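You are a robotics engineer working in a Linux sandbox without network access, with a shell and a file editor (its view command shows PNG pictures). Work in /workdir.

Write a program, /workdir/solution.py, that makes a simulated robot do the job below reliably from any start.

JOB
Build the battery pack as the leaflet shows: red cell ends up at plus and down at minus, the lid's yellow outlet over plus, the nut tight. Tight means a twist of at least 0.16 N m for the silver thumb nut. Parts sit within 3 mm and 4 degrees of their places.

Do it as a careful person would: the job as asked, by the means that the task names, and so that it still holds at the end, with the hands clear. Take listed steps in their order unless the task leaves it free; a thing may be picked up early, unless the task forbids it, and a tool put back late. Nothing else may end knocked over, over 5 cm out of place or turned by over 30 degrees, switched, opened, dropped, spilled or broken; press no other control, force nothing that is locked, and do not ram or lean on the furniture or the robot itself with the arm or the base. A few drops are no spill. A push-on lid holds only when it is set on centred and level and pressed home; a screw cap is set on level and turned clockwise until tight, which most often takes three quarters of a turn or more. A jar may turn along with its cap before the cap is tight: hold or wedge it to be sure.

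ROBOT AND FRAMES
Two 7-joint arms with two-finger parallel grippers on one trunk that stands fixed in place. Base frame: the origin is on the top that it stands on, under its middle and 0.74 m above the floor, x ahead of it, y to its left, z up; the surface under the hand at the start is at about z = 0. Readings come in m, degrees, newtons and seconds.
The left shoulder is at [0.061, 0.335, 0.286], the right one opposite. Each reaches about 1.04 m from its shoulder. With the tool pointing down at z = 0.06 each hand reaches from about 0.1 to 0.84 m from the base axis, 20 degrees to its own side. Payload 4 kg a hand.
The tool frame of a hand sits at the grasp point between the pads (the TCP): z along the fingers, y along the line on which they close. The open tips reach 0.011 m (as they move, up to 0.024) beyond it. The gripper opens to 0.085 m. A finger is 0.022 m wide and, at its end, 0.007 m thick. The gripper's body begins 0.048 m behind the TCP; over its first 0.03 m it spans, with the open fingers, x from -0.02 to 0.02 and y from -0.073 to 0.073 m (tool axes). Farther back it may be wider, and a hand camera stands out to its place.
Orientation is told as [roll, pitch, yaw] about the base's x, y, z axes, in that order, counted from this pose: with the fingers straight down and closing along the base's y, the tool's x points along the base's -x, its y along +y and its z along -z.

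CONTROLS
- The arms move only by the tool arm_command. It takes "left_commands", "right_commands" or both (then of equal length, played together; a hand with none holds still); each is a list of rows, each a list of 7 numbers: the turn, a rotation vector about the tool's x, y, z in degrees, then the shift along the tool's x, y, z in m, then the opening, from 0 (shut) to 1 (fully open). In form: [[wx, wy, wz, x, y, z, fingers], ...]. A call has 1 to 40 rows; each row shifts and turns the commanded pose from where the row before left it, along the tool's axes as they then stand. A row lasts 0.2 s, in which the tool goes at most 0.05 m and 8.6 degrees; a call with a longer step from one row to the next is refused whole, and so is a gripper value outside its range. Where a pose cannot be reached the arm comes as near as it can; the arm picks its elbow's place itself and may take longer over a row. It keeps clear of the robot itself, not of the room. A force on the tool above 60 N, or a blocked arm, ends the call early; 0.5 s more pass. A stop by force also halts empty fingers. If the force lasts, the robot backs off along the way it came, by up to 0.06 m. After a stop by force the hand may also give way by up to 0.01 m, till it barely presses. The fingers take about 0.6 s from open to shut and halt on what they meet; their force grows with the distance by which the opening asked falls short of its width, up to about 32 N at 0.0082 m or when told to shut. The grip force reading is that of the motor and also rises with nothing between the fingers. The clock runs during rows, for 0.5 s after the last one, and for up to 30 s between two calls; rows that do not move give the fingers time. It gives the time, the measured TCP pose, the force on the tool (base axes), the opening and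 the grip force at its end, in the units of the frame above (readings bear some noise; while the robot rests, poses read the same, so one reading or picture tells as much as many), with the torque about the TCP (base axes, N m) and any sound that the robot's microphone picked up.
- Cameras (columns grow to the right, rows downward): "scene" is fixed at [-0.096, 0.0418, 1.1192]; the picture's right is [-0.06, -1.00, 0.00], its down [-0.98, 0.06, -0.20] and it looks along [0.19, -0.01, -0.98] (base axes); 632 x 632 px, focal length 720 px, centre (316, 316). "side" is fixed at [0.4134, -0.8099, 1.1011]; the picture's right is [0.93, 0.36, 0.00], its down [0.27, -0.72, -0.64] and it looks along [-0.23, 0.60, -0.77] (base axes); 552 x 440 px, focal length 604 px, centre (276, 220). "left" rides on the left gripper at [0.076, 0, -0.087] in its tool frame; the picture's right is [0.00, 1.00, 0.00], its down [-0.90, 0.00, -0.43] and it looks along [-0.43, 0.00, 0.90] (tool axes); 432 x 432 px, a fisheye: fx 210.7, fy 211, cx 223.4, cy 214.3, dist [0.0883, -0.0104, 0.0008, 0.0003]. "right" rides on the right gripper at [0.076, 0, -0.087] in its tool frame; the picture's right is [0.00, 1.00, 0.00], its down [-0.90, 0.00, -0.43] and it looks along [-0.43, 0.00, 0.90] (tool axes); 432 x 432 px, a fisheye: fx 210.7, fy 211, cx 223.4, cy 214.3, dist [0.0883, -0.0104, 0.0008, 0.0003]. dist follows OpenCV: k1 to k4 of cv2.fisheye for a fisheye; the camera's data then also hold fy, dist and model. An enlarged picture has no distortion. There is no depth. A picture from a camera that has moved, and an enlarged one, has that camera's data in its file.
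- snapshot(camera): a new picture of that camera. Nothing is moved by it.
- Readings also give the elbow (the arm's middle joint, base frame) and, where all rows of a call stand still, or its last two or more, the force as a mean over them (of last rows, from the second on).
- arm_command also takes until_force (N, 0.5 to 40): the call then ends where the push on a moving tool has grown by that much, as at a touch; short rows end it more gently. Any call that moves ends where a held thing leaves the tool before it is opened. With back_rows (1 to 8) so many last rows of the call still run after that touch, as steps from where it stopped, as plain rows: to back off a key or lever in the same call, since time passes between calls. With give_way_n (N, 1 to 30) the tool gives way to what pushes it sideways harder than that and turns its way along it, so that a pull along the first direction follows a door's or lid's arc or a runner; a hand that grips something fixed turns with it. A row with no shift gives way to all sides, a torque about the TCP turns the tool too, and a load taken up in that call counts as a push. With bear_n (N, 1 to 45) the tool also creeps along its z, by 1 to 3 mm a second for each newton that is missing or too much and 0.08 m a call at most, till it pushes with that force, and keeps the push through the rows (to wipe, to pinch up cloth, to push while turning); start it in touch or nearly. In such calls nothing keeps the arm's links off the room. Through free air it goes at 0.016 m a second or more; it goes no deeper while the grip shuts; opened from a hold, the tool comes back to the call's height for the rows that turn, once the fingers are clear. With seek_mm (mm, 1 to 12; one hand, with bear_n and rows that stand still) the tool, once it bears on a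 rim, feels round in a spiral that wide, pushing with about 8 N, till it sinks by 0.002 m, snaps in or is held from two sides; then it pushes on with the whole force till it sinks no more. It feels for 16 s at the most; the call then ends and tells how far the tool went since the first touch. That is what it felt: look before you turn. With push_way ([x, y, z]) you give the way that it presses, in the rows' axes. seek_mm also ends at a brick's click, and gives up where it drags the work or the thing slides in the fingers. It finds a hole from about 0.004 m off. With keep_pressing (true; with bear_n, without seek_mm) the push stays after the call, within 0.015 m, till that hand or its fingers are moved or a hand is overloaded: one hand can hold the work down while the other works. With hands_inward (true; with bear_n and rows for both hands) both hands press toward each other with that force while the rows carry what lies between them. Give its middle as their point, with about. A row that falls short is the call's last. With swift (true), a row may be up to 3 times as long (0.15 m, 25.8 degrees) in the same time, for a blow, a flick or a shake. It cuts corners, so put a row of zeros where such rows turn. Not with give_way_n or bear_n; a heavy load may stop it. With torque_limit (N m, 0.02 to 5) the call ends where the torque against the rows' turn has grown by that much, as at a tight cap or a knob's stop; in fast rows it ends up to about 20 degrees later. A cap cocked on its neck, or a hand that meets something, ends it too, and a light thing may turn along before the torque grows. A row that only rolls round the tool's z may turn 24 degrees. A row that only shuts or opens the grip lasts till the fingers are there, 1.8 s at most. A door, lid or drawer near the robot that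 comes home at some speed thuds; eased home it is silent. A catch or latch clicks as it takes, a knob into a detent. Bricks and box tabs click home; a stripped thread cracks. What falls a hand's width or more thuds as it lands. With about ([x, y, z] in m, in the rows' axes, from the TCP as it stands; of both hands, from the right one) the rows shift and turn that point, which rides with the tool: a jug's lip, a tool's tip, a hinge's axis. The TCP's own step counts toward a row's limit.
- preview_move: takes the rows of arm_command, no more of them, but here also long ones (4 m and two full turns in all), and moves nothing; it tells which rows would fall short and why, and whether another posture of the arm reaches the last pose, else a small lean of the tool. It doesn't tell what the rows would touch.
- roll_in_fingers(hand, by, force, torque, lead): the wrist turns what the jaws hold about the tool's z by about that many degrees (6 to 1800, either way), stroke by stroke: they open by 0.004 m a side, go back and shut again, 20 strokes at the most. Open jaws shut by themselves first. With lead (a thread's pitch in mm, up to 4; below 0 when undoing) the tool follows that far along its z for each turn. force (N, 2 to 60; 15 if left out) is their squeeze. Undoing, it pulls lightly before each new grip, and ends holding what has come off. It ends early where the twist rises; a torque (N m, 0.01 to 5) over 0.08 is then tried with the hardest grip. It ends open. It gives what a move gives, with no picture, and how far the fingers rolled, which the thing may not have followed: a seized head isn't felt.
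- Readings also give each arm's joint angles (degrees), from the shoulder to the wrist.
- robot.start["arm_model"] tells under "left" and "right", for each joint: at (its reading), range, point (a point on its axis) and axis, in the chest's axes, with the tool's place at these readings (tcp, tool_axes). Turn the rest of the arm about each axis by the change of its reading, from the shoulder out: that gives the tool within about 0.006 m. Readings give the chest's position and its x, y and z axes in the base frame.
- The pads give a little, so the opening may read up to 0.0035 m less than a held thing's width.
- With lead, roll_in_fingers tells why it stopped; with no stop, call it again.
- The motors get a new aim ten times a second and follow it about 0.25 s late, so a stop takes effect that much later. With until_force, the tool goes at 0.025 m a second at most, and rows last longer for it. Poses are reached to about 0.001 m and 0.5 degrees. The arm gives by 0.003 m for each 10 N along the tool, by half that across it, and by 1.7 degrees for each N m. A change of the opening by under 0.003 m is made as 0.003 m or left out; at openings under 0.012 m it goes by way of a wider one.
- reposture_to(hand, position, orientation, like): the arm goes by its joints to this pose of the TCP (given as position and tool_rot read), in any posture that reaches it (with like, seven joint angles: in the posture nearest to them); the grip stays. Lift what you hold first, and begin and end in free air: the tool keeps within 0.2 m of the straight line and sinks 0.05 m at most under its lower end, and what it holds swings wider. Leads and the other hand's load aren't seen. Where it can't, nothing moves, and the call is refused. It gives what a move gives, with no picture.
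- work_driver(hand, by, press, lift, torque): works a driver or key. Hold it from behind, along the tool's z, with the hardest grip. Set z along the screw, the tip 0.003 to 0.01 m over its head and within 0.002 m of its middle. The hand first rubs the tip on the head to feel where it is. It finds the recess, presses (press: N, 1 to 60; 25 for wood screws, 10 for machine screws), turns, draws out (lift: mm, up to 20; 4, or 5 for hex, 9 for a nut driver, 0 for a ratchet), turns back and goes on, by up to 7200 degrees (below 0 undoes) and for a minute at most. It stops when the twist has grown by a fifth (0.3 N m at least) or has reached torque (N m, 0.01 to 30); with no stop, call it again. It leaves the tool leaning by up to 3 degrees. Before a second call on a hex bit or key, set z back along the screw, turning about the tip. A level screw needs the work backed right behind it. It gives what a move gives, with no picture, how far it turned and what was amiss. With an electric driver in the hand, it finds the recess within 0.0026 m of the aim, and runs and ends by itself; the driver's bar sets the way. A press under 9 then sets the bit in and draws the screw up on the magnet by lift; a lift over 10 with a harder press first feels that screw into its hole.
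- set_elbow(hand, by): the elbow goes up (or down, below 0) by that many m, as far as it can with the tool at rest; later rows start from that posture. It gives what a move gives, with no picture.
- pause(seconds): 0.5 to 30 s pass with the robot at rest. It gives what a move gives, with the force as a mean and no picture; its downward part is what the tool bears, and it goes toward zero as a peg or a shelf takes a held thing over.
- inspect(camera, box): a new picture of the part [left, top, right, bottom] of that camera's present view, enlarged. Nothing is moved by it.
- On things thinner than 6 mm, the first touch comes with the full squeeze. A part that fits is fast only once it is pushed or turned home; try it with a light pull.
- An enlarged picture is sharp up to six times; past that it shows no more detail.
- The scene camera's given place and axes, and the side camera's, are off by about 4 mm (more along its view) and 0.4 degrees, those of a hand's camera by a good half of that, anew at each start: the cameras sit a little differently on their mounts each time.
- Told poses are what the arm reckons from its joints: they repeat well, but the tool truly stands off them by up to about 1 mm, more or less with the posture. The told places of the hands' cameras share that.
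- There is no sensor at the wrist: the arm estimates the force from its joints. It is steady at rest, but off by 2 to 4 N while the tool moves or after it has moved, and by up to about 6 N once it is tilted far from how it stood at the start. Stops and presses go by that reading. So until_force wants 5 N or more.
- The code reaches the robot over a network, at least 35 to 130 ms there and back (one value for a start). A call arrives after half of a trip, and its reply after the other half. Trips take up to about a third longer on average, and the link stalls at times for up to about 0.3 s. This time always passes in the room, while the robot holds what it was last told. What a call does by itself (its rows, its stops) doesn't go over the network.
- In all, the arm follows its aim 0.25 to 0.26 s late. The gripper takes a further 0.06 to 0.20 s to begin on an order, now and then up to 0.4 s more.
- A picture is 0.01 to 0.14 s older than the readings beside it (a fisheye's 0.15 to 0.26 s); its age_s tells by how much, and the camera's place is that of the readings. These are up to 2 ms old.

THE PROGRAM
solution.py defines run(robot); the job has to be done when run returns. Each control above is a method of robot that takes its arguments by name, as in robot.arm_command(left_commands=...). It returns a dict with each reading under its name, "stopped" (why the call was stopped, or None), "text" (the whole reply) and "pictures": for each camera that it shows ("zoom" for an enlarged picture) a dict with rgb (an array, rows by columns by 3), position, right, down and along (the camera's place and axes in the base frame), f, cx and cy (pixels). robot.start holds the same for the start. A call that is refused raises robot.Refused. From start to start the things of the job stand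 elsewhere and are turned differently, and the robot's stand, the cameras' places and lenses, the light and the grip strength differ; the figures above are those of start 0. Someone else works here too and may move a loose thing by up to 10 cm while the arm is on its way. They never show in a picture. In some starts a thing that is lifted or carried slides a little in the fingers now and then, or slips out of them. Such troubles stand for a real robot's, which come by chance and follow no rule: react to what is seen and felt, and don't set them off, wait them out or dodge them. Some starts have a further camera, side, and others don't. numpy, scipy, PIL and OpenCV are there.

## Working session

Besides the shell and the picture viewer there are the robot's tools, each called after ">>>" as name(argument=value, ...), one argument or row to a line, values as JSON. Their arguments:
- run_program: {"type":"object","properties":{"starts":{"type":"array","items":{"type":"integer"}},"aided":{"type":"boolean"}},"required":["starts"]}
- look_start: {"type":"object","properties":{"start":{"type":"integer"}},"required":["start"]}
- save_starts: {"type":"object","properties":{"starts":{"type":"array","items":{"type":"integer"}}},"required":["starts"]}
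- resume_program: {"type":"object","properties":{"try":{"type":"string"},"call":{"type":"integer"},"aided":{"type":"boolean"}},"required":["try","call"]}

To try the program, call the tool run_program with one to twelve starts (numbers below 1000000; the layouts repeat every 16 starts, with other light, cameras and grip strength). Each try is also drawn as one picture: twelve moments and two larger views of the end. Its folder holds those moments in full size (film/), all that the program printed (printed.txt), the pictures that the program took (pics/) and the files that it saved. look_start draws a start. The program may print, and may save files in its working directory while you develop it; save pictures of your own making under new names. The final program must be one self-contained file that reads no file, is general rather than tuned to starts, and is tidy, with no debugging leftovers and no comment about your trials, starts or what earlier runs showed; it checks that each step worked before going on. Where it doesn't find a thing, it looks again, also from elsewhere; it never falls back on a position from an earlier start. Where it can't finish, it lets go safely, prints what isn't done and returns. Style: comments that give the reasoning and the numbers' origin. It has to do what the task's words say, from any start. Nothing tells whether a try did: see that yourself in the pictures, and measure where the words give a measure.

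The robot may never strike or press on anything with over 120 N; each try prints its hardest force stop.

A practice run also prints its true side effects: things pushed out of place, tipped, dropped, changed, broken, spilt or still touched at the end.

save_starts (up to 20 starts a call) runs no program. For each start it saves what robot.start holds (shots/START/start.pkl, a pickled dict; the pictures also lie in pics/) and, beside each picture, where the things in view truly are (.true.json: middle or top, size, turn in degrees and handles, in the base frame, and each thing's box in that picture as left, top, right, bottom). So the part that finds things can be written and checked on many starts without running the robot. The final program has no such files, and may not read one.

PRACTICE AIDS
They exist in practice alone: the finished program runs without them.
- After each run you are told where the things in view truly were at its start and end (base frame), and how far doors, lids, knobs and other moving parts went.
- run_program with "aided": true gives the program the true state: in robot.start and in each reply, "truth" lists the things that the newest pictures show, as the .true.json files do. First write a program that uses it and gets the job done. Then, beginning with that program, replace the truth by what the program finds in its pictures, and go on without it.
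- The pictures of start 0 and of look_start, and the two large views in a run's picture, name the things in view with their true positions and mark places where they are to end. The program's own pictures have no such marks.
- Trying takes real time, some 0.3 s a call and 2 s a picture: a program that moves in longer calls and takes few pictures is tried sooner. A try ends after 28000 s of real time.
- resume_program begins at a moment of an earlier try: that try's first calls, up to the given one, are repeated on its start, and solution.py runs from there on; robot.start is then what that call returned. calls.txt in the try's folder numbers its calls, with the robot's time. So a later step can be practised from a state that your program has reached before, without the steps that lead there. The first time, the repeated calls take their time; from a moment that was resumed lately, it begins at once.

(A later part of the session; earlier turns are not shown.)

>>> run_program(
  starts=[103,104,105,106,107,108,109,110,111,112,113,114],
)

```text
start 103: the program ran to its end; ended at 718 s after 295 calls; force stops 0; side effects: none; picture: runs/034_start103/film.png
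truly, at the start (base frame, m): green cell middle [0.19, 0.181, 0.035], turned 146.0 degrees; green cell middle [0.416, 0.288, 0.041], turned 64.0 degrees; green cell middle [0.376, 0.206, 0.041], turned 64.0 degrees; green cell middle [0.355, 0.164, 0.041], turned 64.0 degrees; blue cell spacer middle [0.21, -0.113, 0.006], turned -84.0 degrees; black contact lid middle [0.37, -0.142, 0.011], turned -9.0 degrees; silver thumb nut middle [0.211, 0.05, 0.008], turned 2.0 degrees; leaflet middle [0.575, -0.047, 0.133], turned -90.0 degrees; leaflet middle [0.588, 0.64, 0.133], turned -90.0 degrees; wooden cell rack middle [0.386, 0.226, 0.015], turned -116.0 degrees; wound stator middle [0.279, 0.53, 0.016], turned -90.0 degrees; white pack shell middle [0.299, 0.02, 0.049], turned -90.0 degrees
truly, at the end (base frame, m): green cell middle [0.299, 0.062, 0.043], turned 102.0 degrees; green cell middle [0.3, -0.022, 0.043], turned 25.0 degrees; green cell middle [0.299, 0.002, 0.043], turned -28.0 degrees; green cell middle [0.299, 0.037, 0.043], turned 74.0 degrees; blue cell spacer middle [0.299, 0.02, 0.062], turned -89.0 degrees; black contact lid middle [0.299, 0.02, 0.083], turned -89.0 degrees; silver thumb nut middle [0.299, 0.02, 0.094], turned -3.0 degrees; wound stator middle [0.279, 0.53, 0.016], turned -90.0 degrees; leaflet middle [0.588, 0.64, 0.133], turned -90.0 degrees; red motor bell middle [0.279, 0.85, 0.024], turned -70.0 degrees; ball bearing middle [0.374, 0.86, 0.024], turned -90.0 degrees
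The pack is built and the nut is tight.

start 104: the program ran to its end; ended at 761 s after 333 calls; force stops 0; side effects: none; picture: runs/034_start104/film.png
truly, at the start (base frame, m): green cell middle [0.471, -0.349, 0.035], turned -18.0 degrees; green cell middle [0.334, -0.261, 0.041], turned 90.0 degrees; green cell middle [0.427, -0.4, 0.035], turned 128.0 degrees; green cell middle [0.334, -0.399, 0.041], turned 90.0 degrees; blue cell spacer middle [0.231, -0.709, 0.006], turned -74.0 degrees; black contact lid middle [0.413, -0.727, 0.011], turned -149.0 degrees; silver thumb nut middle [0.249, -0.336, 0.008], turned 29.0 degrees; leaflet middle [0.588, 0.09, 0.133], turned -90.0 degrees; white pack shell middle [0.299, -0.53, 0.049], turned -90.0 degrees; leaflet middle [0.612, -0.563, 0.133], turned -90.0 degrees; wooden cell rack middle [0.334, -0.33, 0.015], turned -90.0 degrees; wound stator middle [0.279, -0.02, 0.016], turned -90.0 degrees
truly, at the end (base frame, m): green cell middle [0.3, -0.547, 0.043], turned -112.0 degrees; green cell middle [0.3, -0.572, 0.043], turned 7.0 degrees; green cell middle [0.299, -0.488, 0.043], turned 52.0 degrees; green cell middle [0.299, -0.512, 0.043], turned 14.0 degrees; blue cell spacer middle [0.299, -0.53, 0.062], turned -89.0 degrees; black contact lid middle [0.3, -0.53, 0.083], turned -89.0 degrees; silver thumb nut middle [0.299, -0.53, 0.094], turned -23.0 degrees; wound stator middle [0.279, -0.02, 0.016], turned -90.0 degrees; ball bearing middle [0.374, 0.41, 0.024], turned -90.0 degrees; gold shaft nut middle [0.374, 0.36, 0.028], turned 90.0 degrees; wooden cell rack middle [0.334, -0.33, 0.015], turned -90.0 degrees; bearing peg board middle [0.374, 0.36, 0.013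], turned -90.0 degrees; ball bearing middle [0.374, 0.31, 0.024], turned -90.0 degrees; red motor bell middle [0.279, 0.3, 0.024], turned -70.0 degrees; leaflet middle [0.588, 0.09, 0.133], turned -90.0 degrees
Setback: the nut is no longer where it was
The pack is built and the nut is tight.

start 105: the program ran to its end; ended at 1689 s after 863 calls; force stops 0; side effects: none; picture: runs/034_start105/film.png
truly, at the start (base frame, m): 
truly, at the end (base frame, m): green cell middle [0.249, -0.388, 0.043], turned -123.0 degrees; green cell middle [0.249, -0.472, 0.043], turned -14.0 degrees; green cell middle [0.249, -0.448, 0.043], turned -37.0 degrees; green cell middle [0.249, -0.413, 0.043], turned -29.0 degrees; blue cell spacer middle [0.249, -0.43, 0.062], turned -90.0 degrees; black contact lid middle [0.249, -0.43, 0.083], turned -90.0 degrees; silver thumb nut middle [0.17, -0.343, 0.008], turned 147.0 degrees; ball bearing middle [0.324, 0.51, 0.024], turned -90.0 degrees; gold shaft nut middle [0.324, 0.46, 0.028], turned 90.0 degrees; wooden cell rack middle [0.239, -0.202, 0.015], turned -96.0 degrees; bearing peg board middle [0.324, 0.46, 0.013], turned -90.0 degrees; ball bearing middle [0.324, 0.41, 0.024], turned -90.0 degrees; red motor bell middle [0.229, 0.4, 0.024], turned -70.0 degrees; wound stator middle [0.229, 0.08, 0.016], turned -90.0 degrees; spring clamp middle [0.531, 0.739, 0.013], turned 125.0 degrees
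ack: the nut could not be taken where it lay
Setback: the nut could not be taken where it lay
Setback: the nut could not be taken where it lay
Setback: the nut could not be taken where it lay
Setback: the nut could not be taken where it lay
Setback: the nut could not be taken where it lay
Setback: the nut could not be taken where it lay
Setback: the nut could not be taken where it lay
Setback: the nut could not be taken where it lay
Setback: the nut could not be taken where it lay
Setback: the nut could not be taken where it lay
Setback: the nut could not be taken where it lay
Setback: the nut could not be taken where it lay
Setback: the nut could not be taken where it lay
Setback: the nut could not be taken where it lay
Setback: the nut could not be taken where it lay
Setback: the nut could not be taken where it lay
Setback: the nut could not be taken where it lay
Setback: the nut could not be taken where it lay
Setback: the nut could not be taken where it lay
Setback: the nut could not be taken where it lay
Setback: the nut could not be taken where it lay
Setback: the nut could not be taken where it lay
Setback: the nut could not be taken where it lay
Setback: the nut could not be taken where it lay
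Setback: the nut could not be taken where it lay
Setback: the nut could not be taken where it lay
Setback: the nut could not be taken where it lay
Setback: the nut could not be taken where it lay
Setback: the nut could not be taken where it lay
Setback: the nut could not be taken where it lay
Setback: the nut could not be taken where it lay
Setback: the nut could not be taken where it lay
Setback: the nut could not be taken where it lay
Setback: the nut could not be taken where it lay
Setback: the nut could not be taken where it lay
Setback: the nut could not be taken where it lay
Setback: the nut could not be taken where it lay
Setback: the nut could not be taken where it lay
Setback: the nut could not be taken where it lay
Setback: the nut could not be taken where it lay
Setback: the nut could not be taken where it lay
Setback: the nut could not be taken where it lay
Setback: the nut could not be taken where it lay
Setback: the nut could not be taken where it lay
Setback: the nut could not be taken where it lay
Setback: the nut could not be taken where it lay
Setback: the nut could not be taken where it lay
Setback: the nut could not be taken where it lay
Setback: the nut could not be taken where it lay
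Not done: 1 x nut not in place; the nut not tightened

start 106: the program ran to its end; ended at 738 s after 312 calls; force stops 0; side effects: none; picture: runs/034_start106/film.png
truly, at the start (base frame, m): 
truly, at the end (base frame, m): green cell middle [0.249, -0.047, 0.043], turned 9.0 degrees; green cell middle [0.249, -0.072, 0.043], turned 77.0 degrees; green cell middle [0.249, 0.012, 0.043], turned -140.0 degrees; green cell middle [0.249, -0.012, 0.043], turned 74.0 degrees; blue cell spacer middle [0.249, -0.03, 0.062], turned -90.0 degrees; black contact lid middle [0.249, -0.03, 0.083], turned -90.0 degrees; silver thumb nut middle [0.249, -0.03, 0.094], turned -100.0 degrees; wound stator middle [0.229, 0.48, 0.016], turned -90.0 degrees; leaflet middle [0.537, 0.59, 0.133], turned -90.0 degrees; ball bearing middle [0.324, 0.81, 0.024], turned -90.0 degrees; red motor bell middle [0.229, 0.8, 0.024], turned -70.0 degrees; gold shaft nut middle [0.324, 0.86, 0.028], turned 90.0 degrees
The pack is built and the nut is tight.

start 107: the program ran to its end; ended at 793 s after 325 calls; force stops 0; side effects: none; picture: runs/034_start107/film.png
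truly, at the start (base frame, m): green cell middle [0.313, 0.113, 0.035], turned 171.0 degrees; green cell middle [0.394, 0.216, 0.041], turned 93.0 degrees; green cell middle [0.172, -0.027, 0.035], turned -66.0 degrees; green cell middle [0.402, 0.078, 0.041], turned 93.0 degrees; blue cell spacer middle [0.168, -0.15, 0.006], turned -101.0 degrees; black contact lid middle [0.41, -0.164, 0.011], turned -155.0 degrees; silver thumb nut middle [0.111, 0.006, 0.008], turned 87.0 degrees; wooden cell rack middle [0.398, 0.147, 0.015], turned -87.0 degrees; leaflet middle [0.608, -0.011, 0.133], turned -85.0 degrees; white pack shell middle [0.299, -0.08, 0.049], turned -90.0 degrees; wound stator middle [0.279, 0.43, 0.016], turned -90.0 degrees
truly, at the end (base frame, m): green cell middle [0.299, -0.038, 0.043], turned -160.0 degrees; green cell middle [0.299, -0.063, 0.043], turned 160.0 degrees; green cell middle [0.3, -0.098, 0.043], turned -50.0 degrees; green cell middle [0.3, -0.122, 0.043], turned 129.0 degrees; blue cell spacer middle [0.299, -0.08, 0.062], turned -89.0 degrees; black contact lid middle [0.3, -0.08, 0.083], turned -89.0 degrees; silver thumb nut middle [0.299, -0.08, 0.094], turned 124.0 degrees; wound stator middle [0.279, 0.43, 0.016], turned -90.0 degrees; red motor bell middle [0.279, 0.75, 0.024], turned -70.0 degrees; ball bearing middle [0.374, 0.76, 0.024], turned -90.0 degrees; leaflet middle [0.587, 0.54, 0.133], turned -90.0 degrees; gold shaft nut middle [0.374, 0.81, 0.028], turned 90.0 degrees; bearing peg board middle [0.374, 0.81, 0.013], turned -90.0 degrees
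The pack is built and the nut is tight.

start 108: the program ran to its end; ended at 771 s after 335 calls; force stops 0; side effects: none; picture: runs/034_start108/film.png
truly, at the start (base frame, m): green cell middle [0.202, 0.23, 0.035], turned 105.0 degrees; green cell middle [0.326, 0.281, 0.041], turned 96.0 degrees; green cell middle [0.439, 0.082, 0.035], turned -34.0 degrees; green cell middle [0.34, 0.144, 0.041], turned 96.0 degrees; blue cell spacer middle [0.227, -0.155, 0.006], turned -102.0 degrees; black contact lid middle [0.354, -0.22, 0.011], turned -88.0 degrees; silver thumb nut middle [0.145, 0.164, 0.008], turned -12.0 degrees; leaflet middle [0.588, 0.64, 0.133], turned -90.0 degrees; white pack shell middle [0.299, 0.02, 0.049], turned -90.0 degrees; leaflet middle [0.61, -0.081, 0.133], turned -88.0 degrees; wound stator middle [0.279, 0.53, 0.016], turned -90.0 degrees; wooden cell rack middle [0.333, 0.212, 0.015], turned -84.0 degrees
truly, at the end (base frame, m): green cell middle [0.299, 0.002, 0.043], turned 114.0 degrees; green cell middle [0.299, 0.037, 0.043], turned 120.0 degrees; green cell middle [0.299, 0.062, 0.043], turned -97.0 degrees; green cell middle [0.3, -0.022, 0.043], turned 148.0 degrees; blue cell spacer middle [0.299, 0.02, 0.062], turned -89.0 degrees; black contact lid middle [0.299, 0.02, 0.083], turned -90.0 degrees; silver thumb nut middle [0.299, 0.02, 0.094], turned -4.0 degrees; wound stator middle [0.279, 0.53, 0.016], turned -90.0 degrees; leaflet middle [0.588, 0.64, 0.133], turned -90.0 degrees; red motor bell middle [0.279, 0.85, 0.024], turned -70.0 degrees; ball bearing middle [0.374, 0.86, 0.024], turned -90.0 degrees
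Setback: the nut slipped out of the fingers
The pack is built and the nut is tight.

start 109: the program ran to its end; ended at 707 s after 302 calls; force stops 0; side effects: none; picture: runs/034_start109/film.png
truly, at the start (base frame, m): green cell middle [0.144, 0.108, 0.035], turned -31.0 degrees; green cell middle [0.325, 0.18, 0.041], turned 99.0 degrees; green cell middle [0.34, 0.09, 0.041], turned 99.0 degrees; green cell middle [0.347, 0.044, 0.041], turned 99.0 degrees; blue cell spacer middle [0.166, -0.164, 0.006], turned -101.0 degrees; black contact lid middle [0.413, -0.224, 0.011], turned -68.0 degrees; silver thumb nut middle [0.23, 0.072, 0.008], turned -132.0 degrees; leaflet middle [0.618, -0.164, 0.133], turned -95.0 degrees; wooden cell rack middle [0.336, 0.112, 0.015], turned -81.0 degrees; white pack shell middle [0.299, -0.08, 0.049], turned -90.0 degrees
truly, at the end (base frame, m): green cell middle [0.299, -0.038, 0.043], turned -27.0 degrees; green cell middle [0.299, -0.122, 0.043], turned 147.0 degrees; green cell middle [0.299, -0.097, 0.043], turned 102.0 degrees; green cell middle [0.299, -0.062, 0.043], turned 157.0 degrees; blue cell spacer middle [0.299, -0.08, 0.062], turned -89.0 degrees; black contact lid middle [0.299, -0.08, 0.083], turned -89.0 degrees; silver thumb nut middle [0.299, -0.08, 0.094], turned -147.0 degrees; wound stator middle [0.279, 0.43, 0.016], turned -90.0 degrees; red motor bell middle [0.279, 0.75, 0.024], turned -70.0 degrees; ball bearing middle [0.374, 0.76, 0.024], turned -90.0 degrees; leaflet middle [0.587, 0.54, 0.133], turned -90.0 degrees; gold shaft nut middle [0.374, 0.81, 0.028], turned 90.0 degrees; bearing peg board middle [0.374, 0.81, 0.013], turned -90.0 degrees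; ball bearing middle [0.374, 0.86, 0.024], turned -90.0 degrees
The pack is built and the nut is tight.

start 110: the program ran to its end; ended at 637 s after 272 calls; force stops 0; side effects: none; picture: runs/034_start110/film.png
truly, at the start (base frame, m): green cell middle [0.298, -0.371, 0.035], turned -147.0 degrees; green cell middle [0.242, -0.295, 0.041], turned 88.0 degrees; green cell middle [0.311, -0.5, 0.035], turned -155.0 degrees; green cell middle [0.237, -0.433, 0.041], turned 88.0 degrees; blue cell spacer middle [0.069, -0.738, 0.006], turned -113.0 degrees; black contact lid middle [0.325, -0.704, 0.011], turned -73.0 degrees; silver thumb nut middle [0.275, -0.569, 0.008], turned -132.0 degrees; leaflet middle [0.509, -0.596, 0.133], turned -92.0 degrees; leaflet middle [0.488, 0.04, 0.133], turned -90.0 degrees; white pack shell middle [0.199, -0.58, 0.049], turned -90.0 degrees; wooden cell rack middle [0.24, -0.364, 0.015], turned -92.0 degrees
truly, at the end (base frame, m): green cell middle [0.199, -0.538, 0.043], turned 139.0 degrees; green cell middle [0.2, -0.622, 0.043], turned -21.0 degrees; green cell middle [0.2, -0.598, 0.043], turned 145.0 degrees; green cell middle [0.199, -0.563, 0.043], turned 24.0 degrees; blue cell spacer middle [0.199, -0.58, 0.062], turned -89.0 degrees; black contact lid middle [0.2, -0.58, 0.083], turned -89.0 degrees; silver thumb nut middle [0.199, -0.58, 0.094], turned 170.0 degrees; wound stator middle [0.179, -0.07, 0.016], turned -90.0 degrees; leaflet middle [0.488, 0.04, 0.133], turned -90.0 degrees; spring clamp middle [0.481, 0.589, 0.013], turned 125.0 degrees; ball bearing middle [0.274, 0.36, 0.024], turned -90.0 degrees; gold shaft nut middle [0.274, 0.31, 0.028], turned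 90.0 degrees; wooden cell rack middle [0.24, -0.364, 0.015], turned -92.0 degrees; bearing peg board middle [0.274, 0.31, 0.013], turned -90.0 degrees
The pack is built and the nut is tight.

start 111: the program ran to its end; ended at 995 s after 436 calls; force stops 0; side effects: none; picture: runs/034_start111/film.png
truly, at the start (base frame, m): 
truly, at the end (base frame, m): green cell middle [0.299, 0.062, 0.043], turned 144.0 degrees; green cell middle [0.299, -0.022, 0.043], turned 53.0 degrees; green cell middle [0.299, 0.003, 0.043], turned 162.0 degrees; green cell middle [0.299, 0.038, 0.043], turned -82.0 degrees; blue cell spacer middle [0.299, 0.02, 0.062], turned -89.0 degrees; black contact lid middle [0.299, 0.02, 0.083], turned -89.0 degrees; silver thumb nut middle [0.299, 0.02, 0.094], turned -104.0 degrees; wound stator middle [0.279, 0.53, 0.016], turned -90.0 degrees; leaflet middle [0.588, 0.64, 0.133], turned -90.0 degrees; red motor bell middle [0.279, 0.85, 0.024], turned -70.0 degrees; ball bearing middle [0.374, 0.86, 0.024], turned -90.0 degrees
Setback: the cell slipped out of the fingers
Setback: the lid slipped out of the fingers
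The pack is built and the nut is tight.

start 112: the program ran to its end; ended at 768 s after 331 calls; force stops 0; side effects: none; picture: runs/034_start112/film.png
truly, at the start (base frame, m): green cell middle [0.386, 0.209, 0.035], turned 85.0 degrees; green cell middle [0.254, 0.226, 0.041], turned 96.0 degrees; green cell middle [0.264, 0.135, 0.041], turned 96.0 degrees; green cell middle [0.269, 0.089, 0.041], turned 96.0 degrees; blue cell spacer middle [0.075, -0.164, 0.006], turned -108.0 degrees; black contact lid middle [0.288, -0.185, 0.011], turned -60.0 degrees; silver thumb nut middle [0.045, 0.177, 0.008], turned -47.0 degrees; leaflet middle [0.504, -0.046, 0.133], turned -94.0 degrees; white pack shell middle [0.199, 0.02, 0.049], turned -90.0 degrees; leaflet middle [0.487, 0.64, 0.133], turned -90.0 degrees; wooden cell rack middle [0.261, 0.157, 0.015], turned -84.0 degrees; wound stator middle [0.179, 0.53, 0.016], turned -90.0 degrees
truly, at the end (base frame, m): green cell middle [0.199, 0.002, 0.043], turned 11.0 degrees; green cell middle [0.199, 0.037, 0.043], turned 34.0 degrees; green cell middle [0.199, 0.062, 0.043], turned 83.0 degrees; green cell middle [0.199, -0.022, 0.043], turned 23.0 degrees; blue cell spacer middle [0.199, 0.02, 0.062], turned -90.0 degrees; black contact lid middle [0.199, 0.02, 0.083], turned -90.0 degrees; silver thumb nut middle [0.199, 0.02, 0.094], turned -99.0 degrees; leaflet middle [0.487, 0.64, 0.133], turned -90.0 degrees; wound stator middle [0.179, 0.53, 0.016], turned -90.0 degrees; ball bearing middle [0.274, 0.86, 0.024], turned -90.0 degrees
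Setback: the cell slipped out of the fingers
The pack is built and the nut is tight.

start 113: the program ran to its end; ended at 722 s after 294 calls; force stops 0; side effects: none; picture: runs/034_start113/film.png
truly, at the start (base frame, m): 
truly, at the end (base frame, m): green cell middle [0.299, 0.003, 0.043], turned 141.0 degrees; green cell middle [0.299, -0.021, 0.043], turned 27.0 degrees; green cell middle [0.299, 0.062, 0.043], turned -126.0 degrees; green cell middle [0.299, 0.038, 0.043], turned 7.0 degrees; blue cell spacer middle [0.299, 0.021, 0.062], turned -89.0 degrees; black contact lid middle [0.299, 0.021, 0.083], turned -89.0 degrees; silver thumb nut middle [0.299, 0.02, 0.094], turned -61.0 degrees; wound stator middle [0.279, 0.53, 0.016], turned -90.0 degrees; leaflet middle [0.588, 0.64, 0.133], turned -90.0 degrees
The pack is built and the nut is tight.

start 114: the program ran to its end; ended at 1120 s after 499 calls; force stops 0; side effects: none; picture: runs/034_start114/film.png
truly, at the start (base frame, m): green cell middle [0.405, 0.17, 0.035], turned -155.0 degrees; green cell middle [0.311, 0.184, 0.041], turned 89.0 degrees; green cell middle [0.374, 0.115, 0.035], turned -95.0 degrees; green cell middle [0.309, 0.046, 0.041], turned 89.0 degrees; blue cell spacer middle [0.163, -0.211, 0.006], turned -60.0 degrees; black contact lid middle [0.396, -0.216, 0.011], turned -7.0 degrees; silver thumb nut middle [0.171, 0.001, 0.008], turned 111.0 degrees; leaflet middle [0.575, -0.004, 0.133], turned -88.0 degrees; white pack shell middle [0.299, -0.08, 0.049], turned -90.0 degrees; wooden cell rack middle [0.31, 0.115, 0.015], turned -91.0 degrees; wound stator middle [0.279, 0.43, 0.016],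 turned -90.0 degrees
truly, at the end (base frame, m): green cell middle [0.299, -0.038, 0.043], turned -121.0 degrees; green cell middle [0.299, -0.063, 0.043], turned 139.0 degrees; green cell middle [0.299, -0.098, 0.043], turned -66.0 degrees; green cell middle [0.3, -0.122, 0.043], turned 149.0 degrees; blue cell spacer middle [0.299, -0.08, 0.062], turned -89.0 degrees; black contact lid middle [0.299, -0.08, 0.083], turned -89.0 degrees; silver thumb nut middle [0.299, -0.08, 0.094], turned -150.0 degrees; wound stator middle [0.279, 0.43, 0.016], turned -90.0 degrees; red motor bell middle [0.279, 0.75, 0.024], turned -70.0 degrees; ball bearing middle [0.374, 0.76, 0.024], turned -90.0 degrees; leaflet middle [0.588, 0.54, 0.133], turned -90.0 degrees; gold shaft nut middle [0.374, 0.81, 0.028], turned 90.0 degrees; bearing peg board middle [0.374, 0.81, 0.013], turned -90.0 degrees; ball bearing middle [0.374, 0.86, 0.024], turned -90.0 degrees
Setback: the cell slipped out of the fingers
Setback: the spacer slipped out of the fingers
Setback: the nut is not in its seat
Setback: the nut is no longer where it was
Setback: the nut is not on the post
Setback: the nut is no longer where it was
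Setback: the nut is not on the post
The pack is built and the nut is tight.
```

View /workdir/runs/034_start105/film.png

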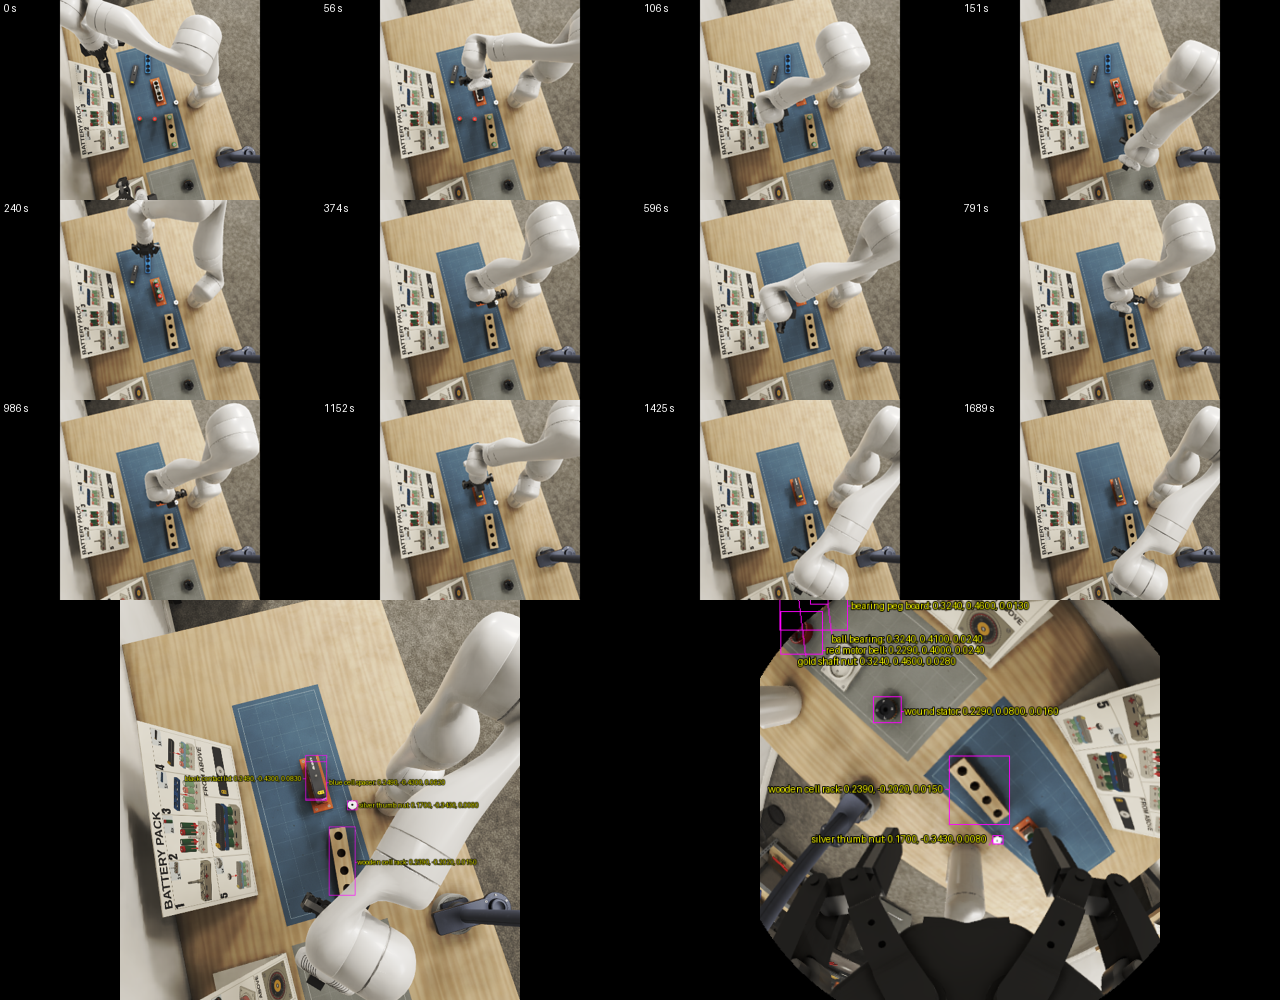

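```bash
cd /workdir; ls runs/034_start105 | head; ls runs/034_start105/pics | wc -l; head -20 runs/034_start105/printed.txt; sed -n 255,340p runs/034_start105/calls.txt | cut -c1-220
```

```text
calls.txt
film
film.png
pics
printed.txt
solution.py
494
Setback: the nut could not be taken where it lay
Setback: the nut could not be taken where it lay
Setback: the nut could not be taken where it lay
Setback: the nut could not be taken where it lay
Setback: the nut could not be taken where it lay
Setback: the nut could not be taken where it lay
Setback: the nut could not be taken where it lay
Setback: the nut could not be taken where it lay
Setback: the nut could not be taken where it lay
Setback: the nut could not be taken where it lay
Setback: the nut could not be taken where it lay
Setback: the nut could not be taken where it lay
Setback: the nut could not be taken where it lay
Setback: the nut could not be taken where it lay
Setback: the nut could not be taken where it lay
Setback: the nut could not be taken where it lay
Setback: the nut could not be taken where it lay
Setback: the nut could not be taken where it lay
Setback: the nut could not be taken where it lay
Setback: the nut could not be taken where it lay
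255 445.3 s inspect
256 453.9 s reposture_to
257 455.4 s arm_command
258 455.5 s inspect
259 457.7 s reposture_to
260 459.1 s arm_command
261 459.2 s inspect
262 461.6 s reposture_to
263 464.0 s reposture_to
264 465.4 s arm_command
265 465.5 s inspect
266 470.6 s reposture_to
267 472.0 s arm_command
268 472.1 s inspect
269 480.8 s reposture_to
270 482.2 s arm_command
271 482.4 s inspect
272 484.6 s reposture_to
273 486.0 s arm_command
274 486.1 s inspect
275 488.7 s reposture_to
276 491.0 s reposture_to
277 492.4 s arm_command
278 492.5 s inspect
279 497.4 s reposture_to
280 498.9 s arm_command
281 499.0 s inspect
282 507.6 s reposture_to
283 509.0 s arm_command
284 509.1 s inspect
285 511.3 s reposture_to
286 512.7 s arm_command
287 512.8 s inspect
288 515.4 s reposture_to
289 517.7 s reposture_to
290 519.1 s arm_command
291 519.3 s inspect
292 524.1 s reposture_to
293 525.5 s arm_command
294 525.6 s inspect
295 534.3 s reposture_to
296 535.7 s arm_command
297 535.8 s inspect
298 538.0 s reposture_to
299 539.4 s arm_command
300 539.5 s inspect
301 542.1 s reposture_to
302 544.5 s reposture_to
303 545.9 s arm_command
304 546.0 s inspect
305 551.0 s reposture_to
306 552.4 s arm_command
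307 552.5 s inspect
308 561.1 s reposture_to
309 562.5 s arm_command
310 562.6 s inspect
311 564.9 s reposture_to
312 566.3 s arm_command
313 566.4 s inspect
314 568.9 s reposture_to
315 571.2 s reposture_to
316 572.7 s arm_command
317 572.8 s inspect
318 577.8 s reposture_to
319 579.2 s arm_command
320 579.3 s inspect
321 587.9 s reposture_to
322 589.4 s arm_command
323 589.5 s inspect
324 591.8 s reposture_to
325 593.2 s arm_command
326 593.3 s inspect
327 595.8 s reposture_to
328 598.3 s reposture_to
329 599.7 s arm_command
330 599.8 s inspect
331 604.8 s reposture_to
332 606.2 s arm_command
333 606.3 s inspect
334 614.9 s reposture_to
335 616.4 s arm_command
336 616.6 s inspect
337 618.8 s reposture_to
338 620.2 s arm_command
339 620.3 s inspect
340 622.9 s reposture_to
```

```bash
cd /workdir; ls runs | tail -30; grep -E "STEP|PLAN|SETBACK|ADAPT|calibrated|refined" runs/033_start25/log.txt | tail -40 | cut -c1-230; ls runs/*start9 runs/*start25 -d
```

```text
026_start16
026_start22
026_start25
026_start30
026_start35
026_start42
027_start100
027_start102
028_start102
028_start35
029_start42
030_start30
031_start30
032_start30
033_start22
033_start25
033_start35
033_start42
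034_start103
034_start104
034_start105
034_start106
034_start107
034_start108
034_start109
034_start110
034_start111
034_start112
034_start113
034_start114
[105.5 c54 r 59]  refined v15 cell m0.81 [ 308.  -281.7   35.1] up[0. 0. 1.] b14.2 
[105.5 c56 r 60] PLAN right cell left=0 pick yaw -166 lean 18 tw 1 z 61.8 -> [ 249.5 -388.3   43. ] yaw 90 lean 18 tw -22
[125.4 c68 r 68] SETBACK DROPPED cell
[136.4 c75 r 76] STEP filled [2] loose c0.77(254,-122,41) l0.58(279,-159,14) n0.54(471,-363,12) c0.70(231,-271,41) c0.81(280,-322,10) s0.97(268,-593,5) l0.65(360,-548,7) n0.93(177,-332,10)
[144.1 c78 r 81]  refined v19 cell m0.54 [ 247.1 -132.8   41. ] up[-0. -0. -1.] b46.2 
[144.1 c80 r 82] PLAN right cell left=0 pick yaw -179 lean 6 tw -34 z 68.2 -> [ 249.8 -472.3   43. ] yaw 90 lean 6 tw -37
[183.7 c102 r102] STEP filled [2, 3] loose n0.54(471,-363,12) c0.70(231,-271,41) c0.81(280,-322,10) s0.97(268,-593,5) l0.65(360,-548,7) n0.93(177,-332,10) l0.52(272,-171,14)
[189.7 c106 r106]  refined v23 cell m0.78 [ 232.3 -270.1   41. ] up[ 0.01 -0.   -1.  ] b19.6 | true [0.231, -0.27, 0.041] tilt 180 yaw 84.0
[189.7 c108 r107] PLAN right cell left=0 pick yaw -163 lean 12 tw -1 z 68.0 -> [ 249.6 -412.8   43. ] yaw 90 lean 12 tw -30
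[225.7 c129 r126] STEP filled [1, 2, 3] loose n0.54(471,-363,12) s0.97(268,-593,5) l0.65(360,-548,7) l0.52(272,-171,14) c0.73(271,-333,10) n0.83(172,-342,10)
[230.9 c132 r129]  refined v27 cell m0.79 [ 272.4 -334.5   10.5] up[1. 0. 0.] b74.7 | true [0.271, -0.334, 0.011] tilt 90 yaw 74.0
[230.9 c134 r130] PLAN right cell left=1 pick yaw 165 lean 35 tw -3 z 27.4 -> [ 349.7 -730.3   35. ] yaw 90 lean 55 tw -2
[279.6 c155 r161] STEP filled [1, 2, 3] loose n0.54(471,-363,12) s0.97(268,-593,5) l0.65(360,-548,7) l0.52(272,-171,14) n0.85(171,-344,10) c1.00(349,-731,34)
[293.9 c163 r167]  refined v30 cell m0.82 [ 350.4 -730.7   35. ] up[0. 0. 1.] b-82.4 | true [0.351, -0.73, 0.035] tilt 0 yaw -39.0
[293.9 c165 r168] PLAN right cell left=0 pick yaw 128 lean 18 tw 1 z 61.7 -> [ 249.5 -388.3   43. ] yaw 90 lean 18 tw -22
[332.4 c187 r188] STEP filled [0, 1, 2, 3] loose n0.54(471,-363,12) l0.65(360,-548,7) l0.52(272,-171,14) n0.85(171,-344,10) s0.48(261,-605,5)
[336.5 c190 r191]  refined v34 spacer m0.93 [ 262.  -604.     5.5] up[0. 0. 1.] b-104.3 | true [0.262, -0.603, 0.006] tilt 0 yaw -104.0
[336.5 c192 r191] PLAN right spacer left=0 pick yaw 76 lean 6 tw -37 z 26.1 -> [ 249.7 -430.3   61.5] yaw 90 lean 6 tw -44
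[359.2 c205 r201] SETBACK DROPPED spacer
[375.3 c212 r211] STEP filled [0, 1, 2, 3] loose n0.41(471,-363,12) l0.52(272,-171,14) s0.97(290,-556,5) l0.64(360,-548,7) n0.93(177,-332,10)
[385.6 c216 r216]  refined v38 spacer m0.95 [ 284.7 -566.9    5.6] up[0. 0. 1.] b-137.6 | true [0.284, -0.566, 0.006] tilt 0 yaw -138.0
[385.6 c218 r216] PLAN right spacer left=0 pick yaw -138 lean 6 tw 65 z 26.2 -> [ 249.7 -430.3   61.5] yaw 90 lean 6 tw -44
[434.8 c241 r238] STEP filled [0, 1, 2, 3, 4] loose n0.41(471,-363,12) l0.52(272,-171,14) n0.93(177,-332,10) l0.76(353,-559,7)
[438.4 c244 r240]  refined v42 lid m0.62 [ 354.  -559.9    7. ] up[0. 0. 1.] b64.4 | true [0.354, -0.559, 0.011] tilt 0 yaw -116.0
[438.4 c246 r241] PLAN right lid left=0 pick yaw 64 lean 6 tw -61 z 26.1 -> [ 249.7 -430.3   79. ] yaw 90 lean 6 tw -46
[460.5 c259 r251] SETBACK DROPPED lid
[470.1 c266 r258] STEP filled [0, 1, 2, 3, 4] loose n0.31(471,-363,12) l0.52(272,-171,14) l0.61(314,-563,7) n0.93(177,-332,10)
[479.0 c270 r263]  refined v46 lid m0.63 [ 308. -575.    7.] up[0. 0. 1.] b91.2 | true [0.308, -0.574, 0.011] tilt 0 yaw -89.0
[479.0 c272 r263] PLAN right lid left=0 pick yaw 91 lean 6 tw -33 z 26.1 -> [ 249.7 -430.3   79. ] yaw 90 lean 6 tw -46
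[511.9 c294 r281] STEP filled [0, 1, 2, 3, 4, 5] loose n0.31(471,-363,12) l0.52(272,-171,14) n0.93(177,-332,10)
[530.4 c300 r289]  refined v50 nut m0.87 [ 171.2 -342.5   10.5] up[0. 0. 1.] b39.3 | true [0.17, -0.343, 0.008] tilt 0 yaw 147.0
[530.4 c302 r289] PLAN right nut left=1 pick yaw -126 lean 35 tw -3 z 27.3 -> [ 369.7 -650.3   10.5] yaw 120 lean 35 tw -8
[577.1 c322 r317] STEP filled [0, 1, 2, 3, 4, 5] loose n0.31(471,-363,12) l0.52(272,-171,14) n1.00(369,-650,9)
[595.2 c331 r325]  refined v54 nut m0.94 [ 372.6 -654.7   10.5] up[0. 0. 1.] b-47.7 | true [0.372, -0.654, 0.008] tilt 0 yaw 34.0
[595.2 c333 r326] PLAN right nut left=0 pick yaw 132 lean 0 tw -2 z 28.2 -> [ 249.7 -430.3  102.5] yaw -150 lean 0 tw 57
[622.7 c346 r337] SETBACK DROPPED nut
[631.5 c353 r342] STEP filled [0, 1, 2, 3, 4, 5] loose l0.52(272,-171,14) n0.95(257,-449,96)
[652.3 c360 r350]  refined v59 nut m0.77 [ 252.1 -460.5   96.6] up[0. 0. 1.] b47.0 | true [0.251, -0.46, 0.094] tilt 0 yaw 28.0
[652.3 c362 r351] PLAN right nut left=0 pick yaw 92 lean 0 tw -55 z 114.2 -> [ 249.7 -430.3  102.5] yaw -150 lean 0 tw 57
[693.2 c384 r374] STEP filled [0, 1, 2, 3, 4, 5, 6] loose l0.52(272,-171,14)
runs/017_start9
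runs/026_start25
runs/033_start25
```

```bash
cd /workdir; cat dev/mc.py; cat dev/mc2.sh; cat dev/mcd.py; cat dev/res.py; cat dev/vl.py
```

```text
"""offline Monte Carlo of planner + travel with a kinematic fake robot. usage: mc.py first count [model] [-v]"""
import sys, glob, pickle, time, collections
sys.path.insert(0,'/workdir/dev')
import prog as P
from prog import *
np.set_printoptions(suppress=True, linewidth=200, precision=3)
VERB='-v' in sys.argv
MODELS={m.name:m for m in (CELL,SPACER,LID,NUT,SHELL,RACK,LEAFLET)}
un=lambda t: None if t is None else Thing(MODELS[t[0]],t[1].copy(),*t[2:])
class Fake:
    class Refused(Exception): pass
    def __init__(s,start): s.start=start; s.r={k:v for k,v in start.items() if k!='pictures'}; s.r['stopped']=None; s.rig=None; s.swings=0
    def put(s,arm,tool,width=None,like=None):
        h=arm.side; s.r[h+'_position']=tool[:3,3]; s.r[h+'_tool_rot']=Rotation.from_matrix(tool[:3,:3]@FINGERS_DOWN).as_euler('xyz',degrees=True)
        q=arm.posture(tool,s.r[h+'_joint angles'][4]) if like is None else np.array(like); s.short+=int(np.any(abs(q)>arm.joint_ends)); s.r[h+'_joint angles']=q; a=q*arm.signs
        s.r[h+'_elbow']=arm.shoulder+UPPER_ARM*(turn(Z,a[0])@turn(Y,a[1]))[:,2]
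        if width is not None: s.r[h+'_grip_width']=width
    def arm(s,h): return [a for a in s.rig.arms if a.side==h][0]
    def arm_command(s,**k):
        h='left' if 'left_commands' in k else 'right'; arm=s.arm(h); t=arm.aim
        for row in k[h+'_commands']:
            t=t@pose(row[3:6],Rotation.from_rotvec(row[:3],degrees=True).as_matrix())
            w=carried(t,-WRIST*Z)-arm.shoulder
            if not .243<norm(w)<.735 and 'until_force' not in k: s.short+=1
        if 'until_force' in k and s.floor is not None: t=shifted(t,max(0,s.floor-t[2,3])*Z)
        s.put(arm,t,row[6]*FULL_OPENING if row[6] else s.width); return dict(s.r)
    def reposture_to(s,hand,position,orientation,like):
        s.swings+=1
        s.put(s.arm(hand),pose(position,Rotation.from_euler('xyz',orientation,degrees=True).as_matrix()@FINGERS_DOWN),like=like); return dict(s.r)
    def preview_move(s,**k): return dict(text='every row is in reach')
    short=0; floor=None; width=0
def scenes():
    out={}
    for d in sorted(glob.glob('/workdir/runs/0[1-9]*_start*')):
        fs=sorted(glob.glob(d+'/state_*.pkl'),key=lambda f:int(f.split('_')[-1][:-4]))
        if not fs or not glob.glob(d+'/start0.pkl'): continue
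        for f in fs[:5]:
            s=pickle.load(open(f,'rb'))
            if s['shell'] and not s['filled'] and len(s['loose'])>=7 and s['rack'] and s['leaflets']:
                out[int(d.split('start')[-1])%16]=(d,s)
    return out
START=pickle.load(open('/workdir/runs/024_start26/start0.pkl','rb'))
def setup(state,model):
    fake=Fake(START); job=Job(fake); fake.rig=job.rig; b=job.bench
    b.shell,b.rack=un(state['shell']),un(state['rack']); b.leaflets=[un(t) for t in state['leaflets']]; b.loose=[un(t) for t in state['loose']]
    b.loose=list(itertools.chain(*map(b.candidates,PARTS)))
    for arm in job.workers(): arm.shell=b.shell
    k=PARTS.index(model)
    b.filled=[s for s in SEATS if PARTS.index(s.model)<k]; b.loose=[t for t in b.loose if PARTS.index(t.model)>=k]
    job.park_both()
    return fake,job
def describe(p):
    rel=p.release(p.load)
    return '%s left=%d yaw %.0f lean %.0f -> %s yaw %.0f lean %.0f'%(p.arm.side,p.moves_left,yaw_of(p.tool),angle(p.tool[:3,2],-Z),np.round(p.place*1000),yaw_of(rel),angle(rel[:3,2],-Z))
def play(fake,job,part,most=8):
    """returns (ok, steps, events)"""
    b=job.bench; model=part.model; ev=[]; n0=len(b.filled); where=[part]
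    def look_closely(p,yaw):
        for spin in (0,90,-90):
            if job.look_down(p.place,0.1,0.085,yaw+spin) is not None: return p
        raise Setback('no view')
    job.look_closely=look_closely
    def review(seats):
        if job.look_down(carried(b.shell.pose,seats[0].place),0.05,0.075,yaw_of(job.arm.aim)) is None: raise Setback('no review')
        b.filled+=seats; return {seats[0]:0}
    job.review=review; job.survey=lambda f: None
    for a in job.rig.arms: a.camera.look=lambda focus,half: 0
    pick,set_in,ml=job.pick,job.set_in,job.measure_load
    def pick2(plan): fake.width=plan.width; fake.floor=None; ev.append(describe(plan)); where[0]=plan.part; pick(plan)
    def set_in2(plan): ev[-1]=describe(plan); fake.floor=plan.release(plan.arm.load)[2,3]; r=set_in(plan); fake.floor=None; return r
    job.pick,job.set_in=pick2,set_in2
    drag=job.drag
    def drag2(p):
        a=p.place.copy(); lower=Arm.lower; Arm.lower=lambda s,g,force=9: lower(s,g) or True
        try: drag(p)
        finally: Arm.lower=lower
        ev.append('drag %s'%np.round((p.place-a)*1000))
    job.drag=drag2
    class V: pass
    def ml2(goal):
        job.arm.camera.look=lambda f,h: V; P.as_held=lambda v,l,t: l
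        try: r=ml(goal)
        finally: job.arm.camera.look=lambda f,h: 0
        if not r: ev.append('unmeasured')
        return r
    job.measure_load=ml2
    for step in range(most):
        b.stalls+=1
        try: job.move_part(model)
        except Setback as e:
            ev.append('SETBACK %s'%e)
            if job.arm: job.arm.load=None; job.arm.rise(b.room()); job.arm.set_fingers(.05)
            if not b.candidates(model): b.loose.append(where[0])
            job.park_both()
        if len(b.filled)>n0: return True,step+1,ev
    return False,most,ev
def trial(seed,name=None):
    rnd=np.random.default_rng(seed); keys=sorted(SC); key=keys[rnd.integers(len(keys))]
    model=MODELS[name] if name else PARTS[rnd.integers(4)]
    fake,job=setup(SC[key][1],model); b=job.bench
    parts=b.candidates(model); old=parts[rnd.integers(len(parts))]
    if model is CELL:
        b.filled=[SEATS[i] for i in rnd.permutation(4)[:3]]
    b.loose=[t for t in b.loose if t.model is not model]; room=b.room()
    while True:
        up,h=model.rests[rnd.integers(len(model.rests))]
        if not model.is_round and abs(up[0])>.9: continue
        f=rnd.random()**2; p=old.place*(1-f)+b.shell.place*f+rnd.normal(0,.1 if model is CELL else .05,3)
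        part=Thing(model,pose([p[0],p[1],h],turn(Z,rnd.random()*360)@resting(up)))
        pts=carried(part.pose,skin((model.low,model.high),.006,0)[:,:3]); pts[:,2]=np.maximum(pts[:,2],.002)
        if room.distance(pts).min()>0 and p[0]>-.05 and p[0]<b.shell.place[0]+.22: break
    b.loose.append(part); t0=time.time(); gap=room.distance(pts).min()
    ok,steps,ev=play(fake,job,part)
    bad=any(e.startswith(('SETBACK','unmeas')) for e in ev) or fake.short
    if VERB or not ok or bad:
        print('seed %d layout %d %s at %s up %s b%.0f gap %.0f: %s in %d, short %d, %.1fs'%(seed,key,model.name,np.round(part.place*1000),np.round(part.up,1),bearing(part.pose[:3,0 if not model.is_round else 2]),gap*1000,'ok' if ok else 'FAILED',steps,fake.short,time.time()-t0))
        for e,g in itertools.groupby(ev): print('     ',e,len(list(g)))
        sys.stdout.flush()
    return model.name,ok,bool(bad),steps,time.time()-t0
SC=scenes()
if __name__=='__main__':
    a=[x for x in sys.argv[1:] if x!='-v']; res=[trial(s,a[2] if len(a)>2 else None) for s in range(int(a[0]),int(a[0])+int(a[1]))]
    print('layouts',sorted(SC))
    for m in PARTS:
        r=[x for x in res if x[0]==m.name]
        if r: print(m.name,len(r),'failed',sum(not x[1] for x in r),'with setbacks',sum(x[2] for x in r),'steps',np.bincount([x[3] for x in r]),'mean time %.1f'%np.mean([x[4] for x in r]))
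#!/bin/bash
# two MC processes: mc2.sh first count [model]
cd /workdir; dev/build.sh lib; export OMP_NUM_THREADS=1 OPENBLAS_NUM_THREADS=1
timeout 560 python3 dev/mc.py $1 $2 $3 > /tmp/a.txt 2>&1 & timeout 560 python3 dev/mc.py $(($1+$2)) $2 $3 > /tmp/b.txt 2>&1; wait
cat /tmp/a.txt /tmp/b.txt | cut -c1-150
import sys; sys.path.insert(0,'/workdir/dev')
import mc, traceback
from mc import *
tr=Arm.travel
def travel(s,goal,room):
    a0=s.aim; r=tr(s,goal,room)
    if not r:
        o=s.outline(); rooms=s.surroundings(room)
        print('  no way',traceback.extract_stack()[-2].name,traceback.extract_stack()[-3].name,s.side,np.round(a0[:3,3]*1000),np.round(s.posture(a0)),'->',np.round(goal[:3,3]*1000),np.round(s.posture(goal)),'strain',round(s.strain(goal),1),'clear',[round(q.clearance(goal,o)*1000) for q in rooms],'load',bool(s.load), 'now', np.round(s.aim[:3,3]*1000))
    return r
Arm.travel=travel
for seed in sys.argv[1:]: trial(int(seed))
RESUME=('026_start30',302)
MOST_STEPS=40
def _no_tighten(s): s.is_tight = True
Job.tighten = _no_tighten
_n=[0]
_rnd=np.random.default_rng(5)
def _drop(r, s, plan):
    arm = plan.arm
    if plan.moves_left or _n[0]>=9: return
    _n[0]+=1; room=s.bench.room()
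    spots=free_spots(arm,s.bench,room,NUT)
    for _ in range(30):
        p = spots[_rnd.integers(3)][1]+.03*Z
        t = arm.hover(tool_pose(p, yaw_of(arm.aim)+_rnd.normal(0,30), turn(Z,_rnd.random()*360)@X*(20+_rnd.random()*45)), room, arm.outline())
        if t[2,3] < .2 and arm.travel(t, room): break
    arm.lower(shifted(arm.aim, -_rnd.uniform(.02,.07)*Z))
    arm.set_fingers(FULL_OPENING); arm.ordered = FULL_OPENING
    raise Setback('DROPPED nut')
_wrap(Job, 'pick', _drop)
def _ar(r, views, part): _log(' as_resting', _T(part), '->', _T(r), [round(float(v.match(r)),2) for v in views], 'v', [v.n for v in views], _true(r))
_wrap(None,'as_resting',_ar)
import sys,glob,pickle,time,re; sys.path.insert(0,'/workdir/dev')
from prog import *
from sheet import sheet
np.set_printoptions(suppress=True, linewidth=200)
M={m.name:m for m in (CELL,SPACER,LID,NUT,SHELL,RACK)}
NAMES={'cell':'green cell','spacer':'blue cell spacer','lid':'black contact lid','nut':'silver thumb nut','shell':'white pack shell','rack':'wooden cell rack','leaflet':'leaflet'}
def load(run,n=None):
    f=run if n is None else glob.glob('/workdir/runs/'+run+'*')[0]+'/v%03d.pkl'%n
    d=pickle.load(open(f,'rb')); pic=dict(d['pic']); pic['rgb']=cv2.imdecode(pic['rgb'],-1)
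    v=View(pic,d['focus'],d['mount'],d['gains'],d['blinds']); v.d=d; v.pic=pic; v.tool=d['tool']
    v.load=Thing(M[d['load'][0]],d['load'][1]) if d['load'] else None
    v.shell=Thing(SHELL,d['shell']) if d['shell'] is not None else None
    return v
def img(v,k=1,mask=True):
    im=np.clip(v.rgb,0,255).astype(np.uint8)[:,:,::-1].copy()
    if mask: im[v.shown==0]=im[v.shown==0]//4*3+np.uint8([0,0,30])
    return cv2.resize(im,None,fx=k,fy=k,interpolation=cv2.INTER_CUBIC)
def draw(im,view,t,col=(0,255,255),k=1,label=True):
    at=facing(t.model,t.pose,view.eye); e=t.model.edges
    P=carried(at,e[:,:3]); tw=view.eye-P
    vis=(np.maximum(*[(e[:,i:i+3]@at[:3,:3].T*tw).sum(1) for i in(6,9)])>0)&(P[:,2]>t.floor)
    for u,v in np.clip(view.project(P[vis]),-99,9999): cv2.circle(im,(int(round((u+.5)*k-.5)),int(round((v+.5)*k-.5))),1,col,-1)
    u,v=view.project(t.place)[0]*k
    if label: cv2.putText(im,'%s %.2f'%(t.model.name[:2],view.match(t)),(int(np.clip(u,0,im.shape[1]-70))+8,int(np.clip(v,15,im.shape[0]))),cv2.FONT_HERSHEY_SIMPLEX,.5,(255,0,255),2)
    return im
def mm(v): return np.round(np.asarray(v)*1000,1)
def true(v,t):
    c=[q for q in v.d['truth'] or [] if q['name']==NAMES[t.model.name]]
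    return min(c,key=lambda q:norm(q['centre']-t.place)) if c else None
```

>>> save_starts(
  starts=[105,121,137,153,169,185,201,217],
)

```text
shots/105: start.pkl, 
shots/121: start.pkl, 
shots/137: start.pkl, 
shots/153: start.pkl, 
shots/169: start.pkl, 
shots/185: start.pkl, 
shots/201: start.pkl, 
shots/217: start.pkl, 
```

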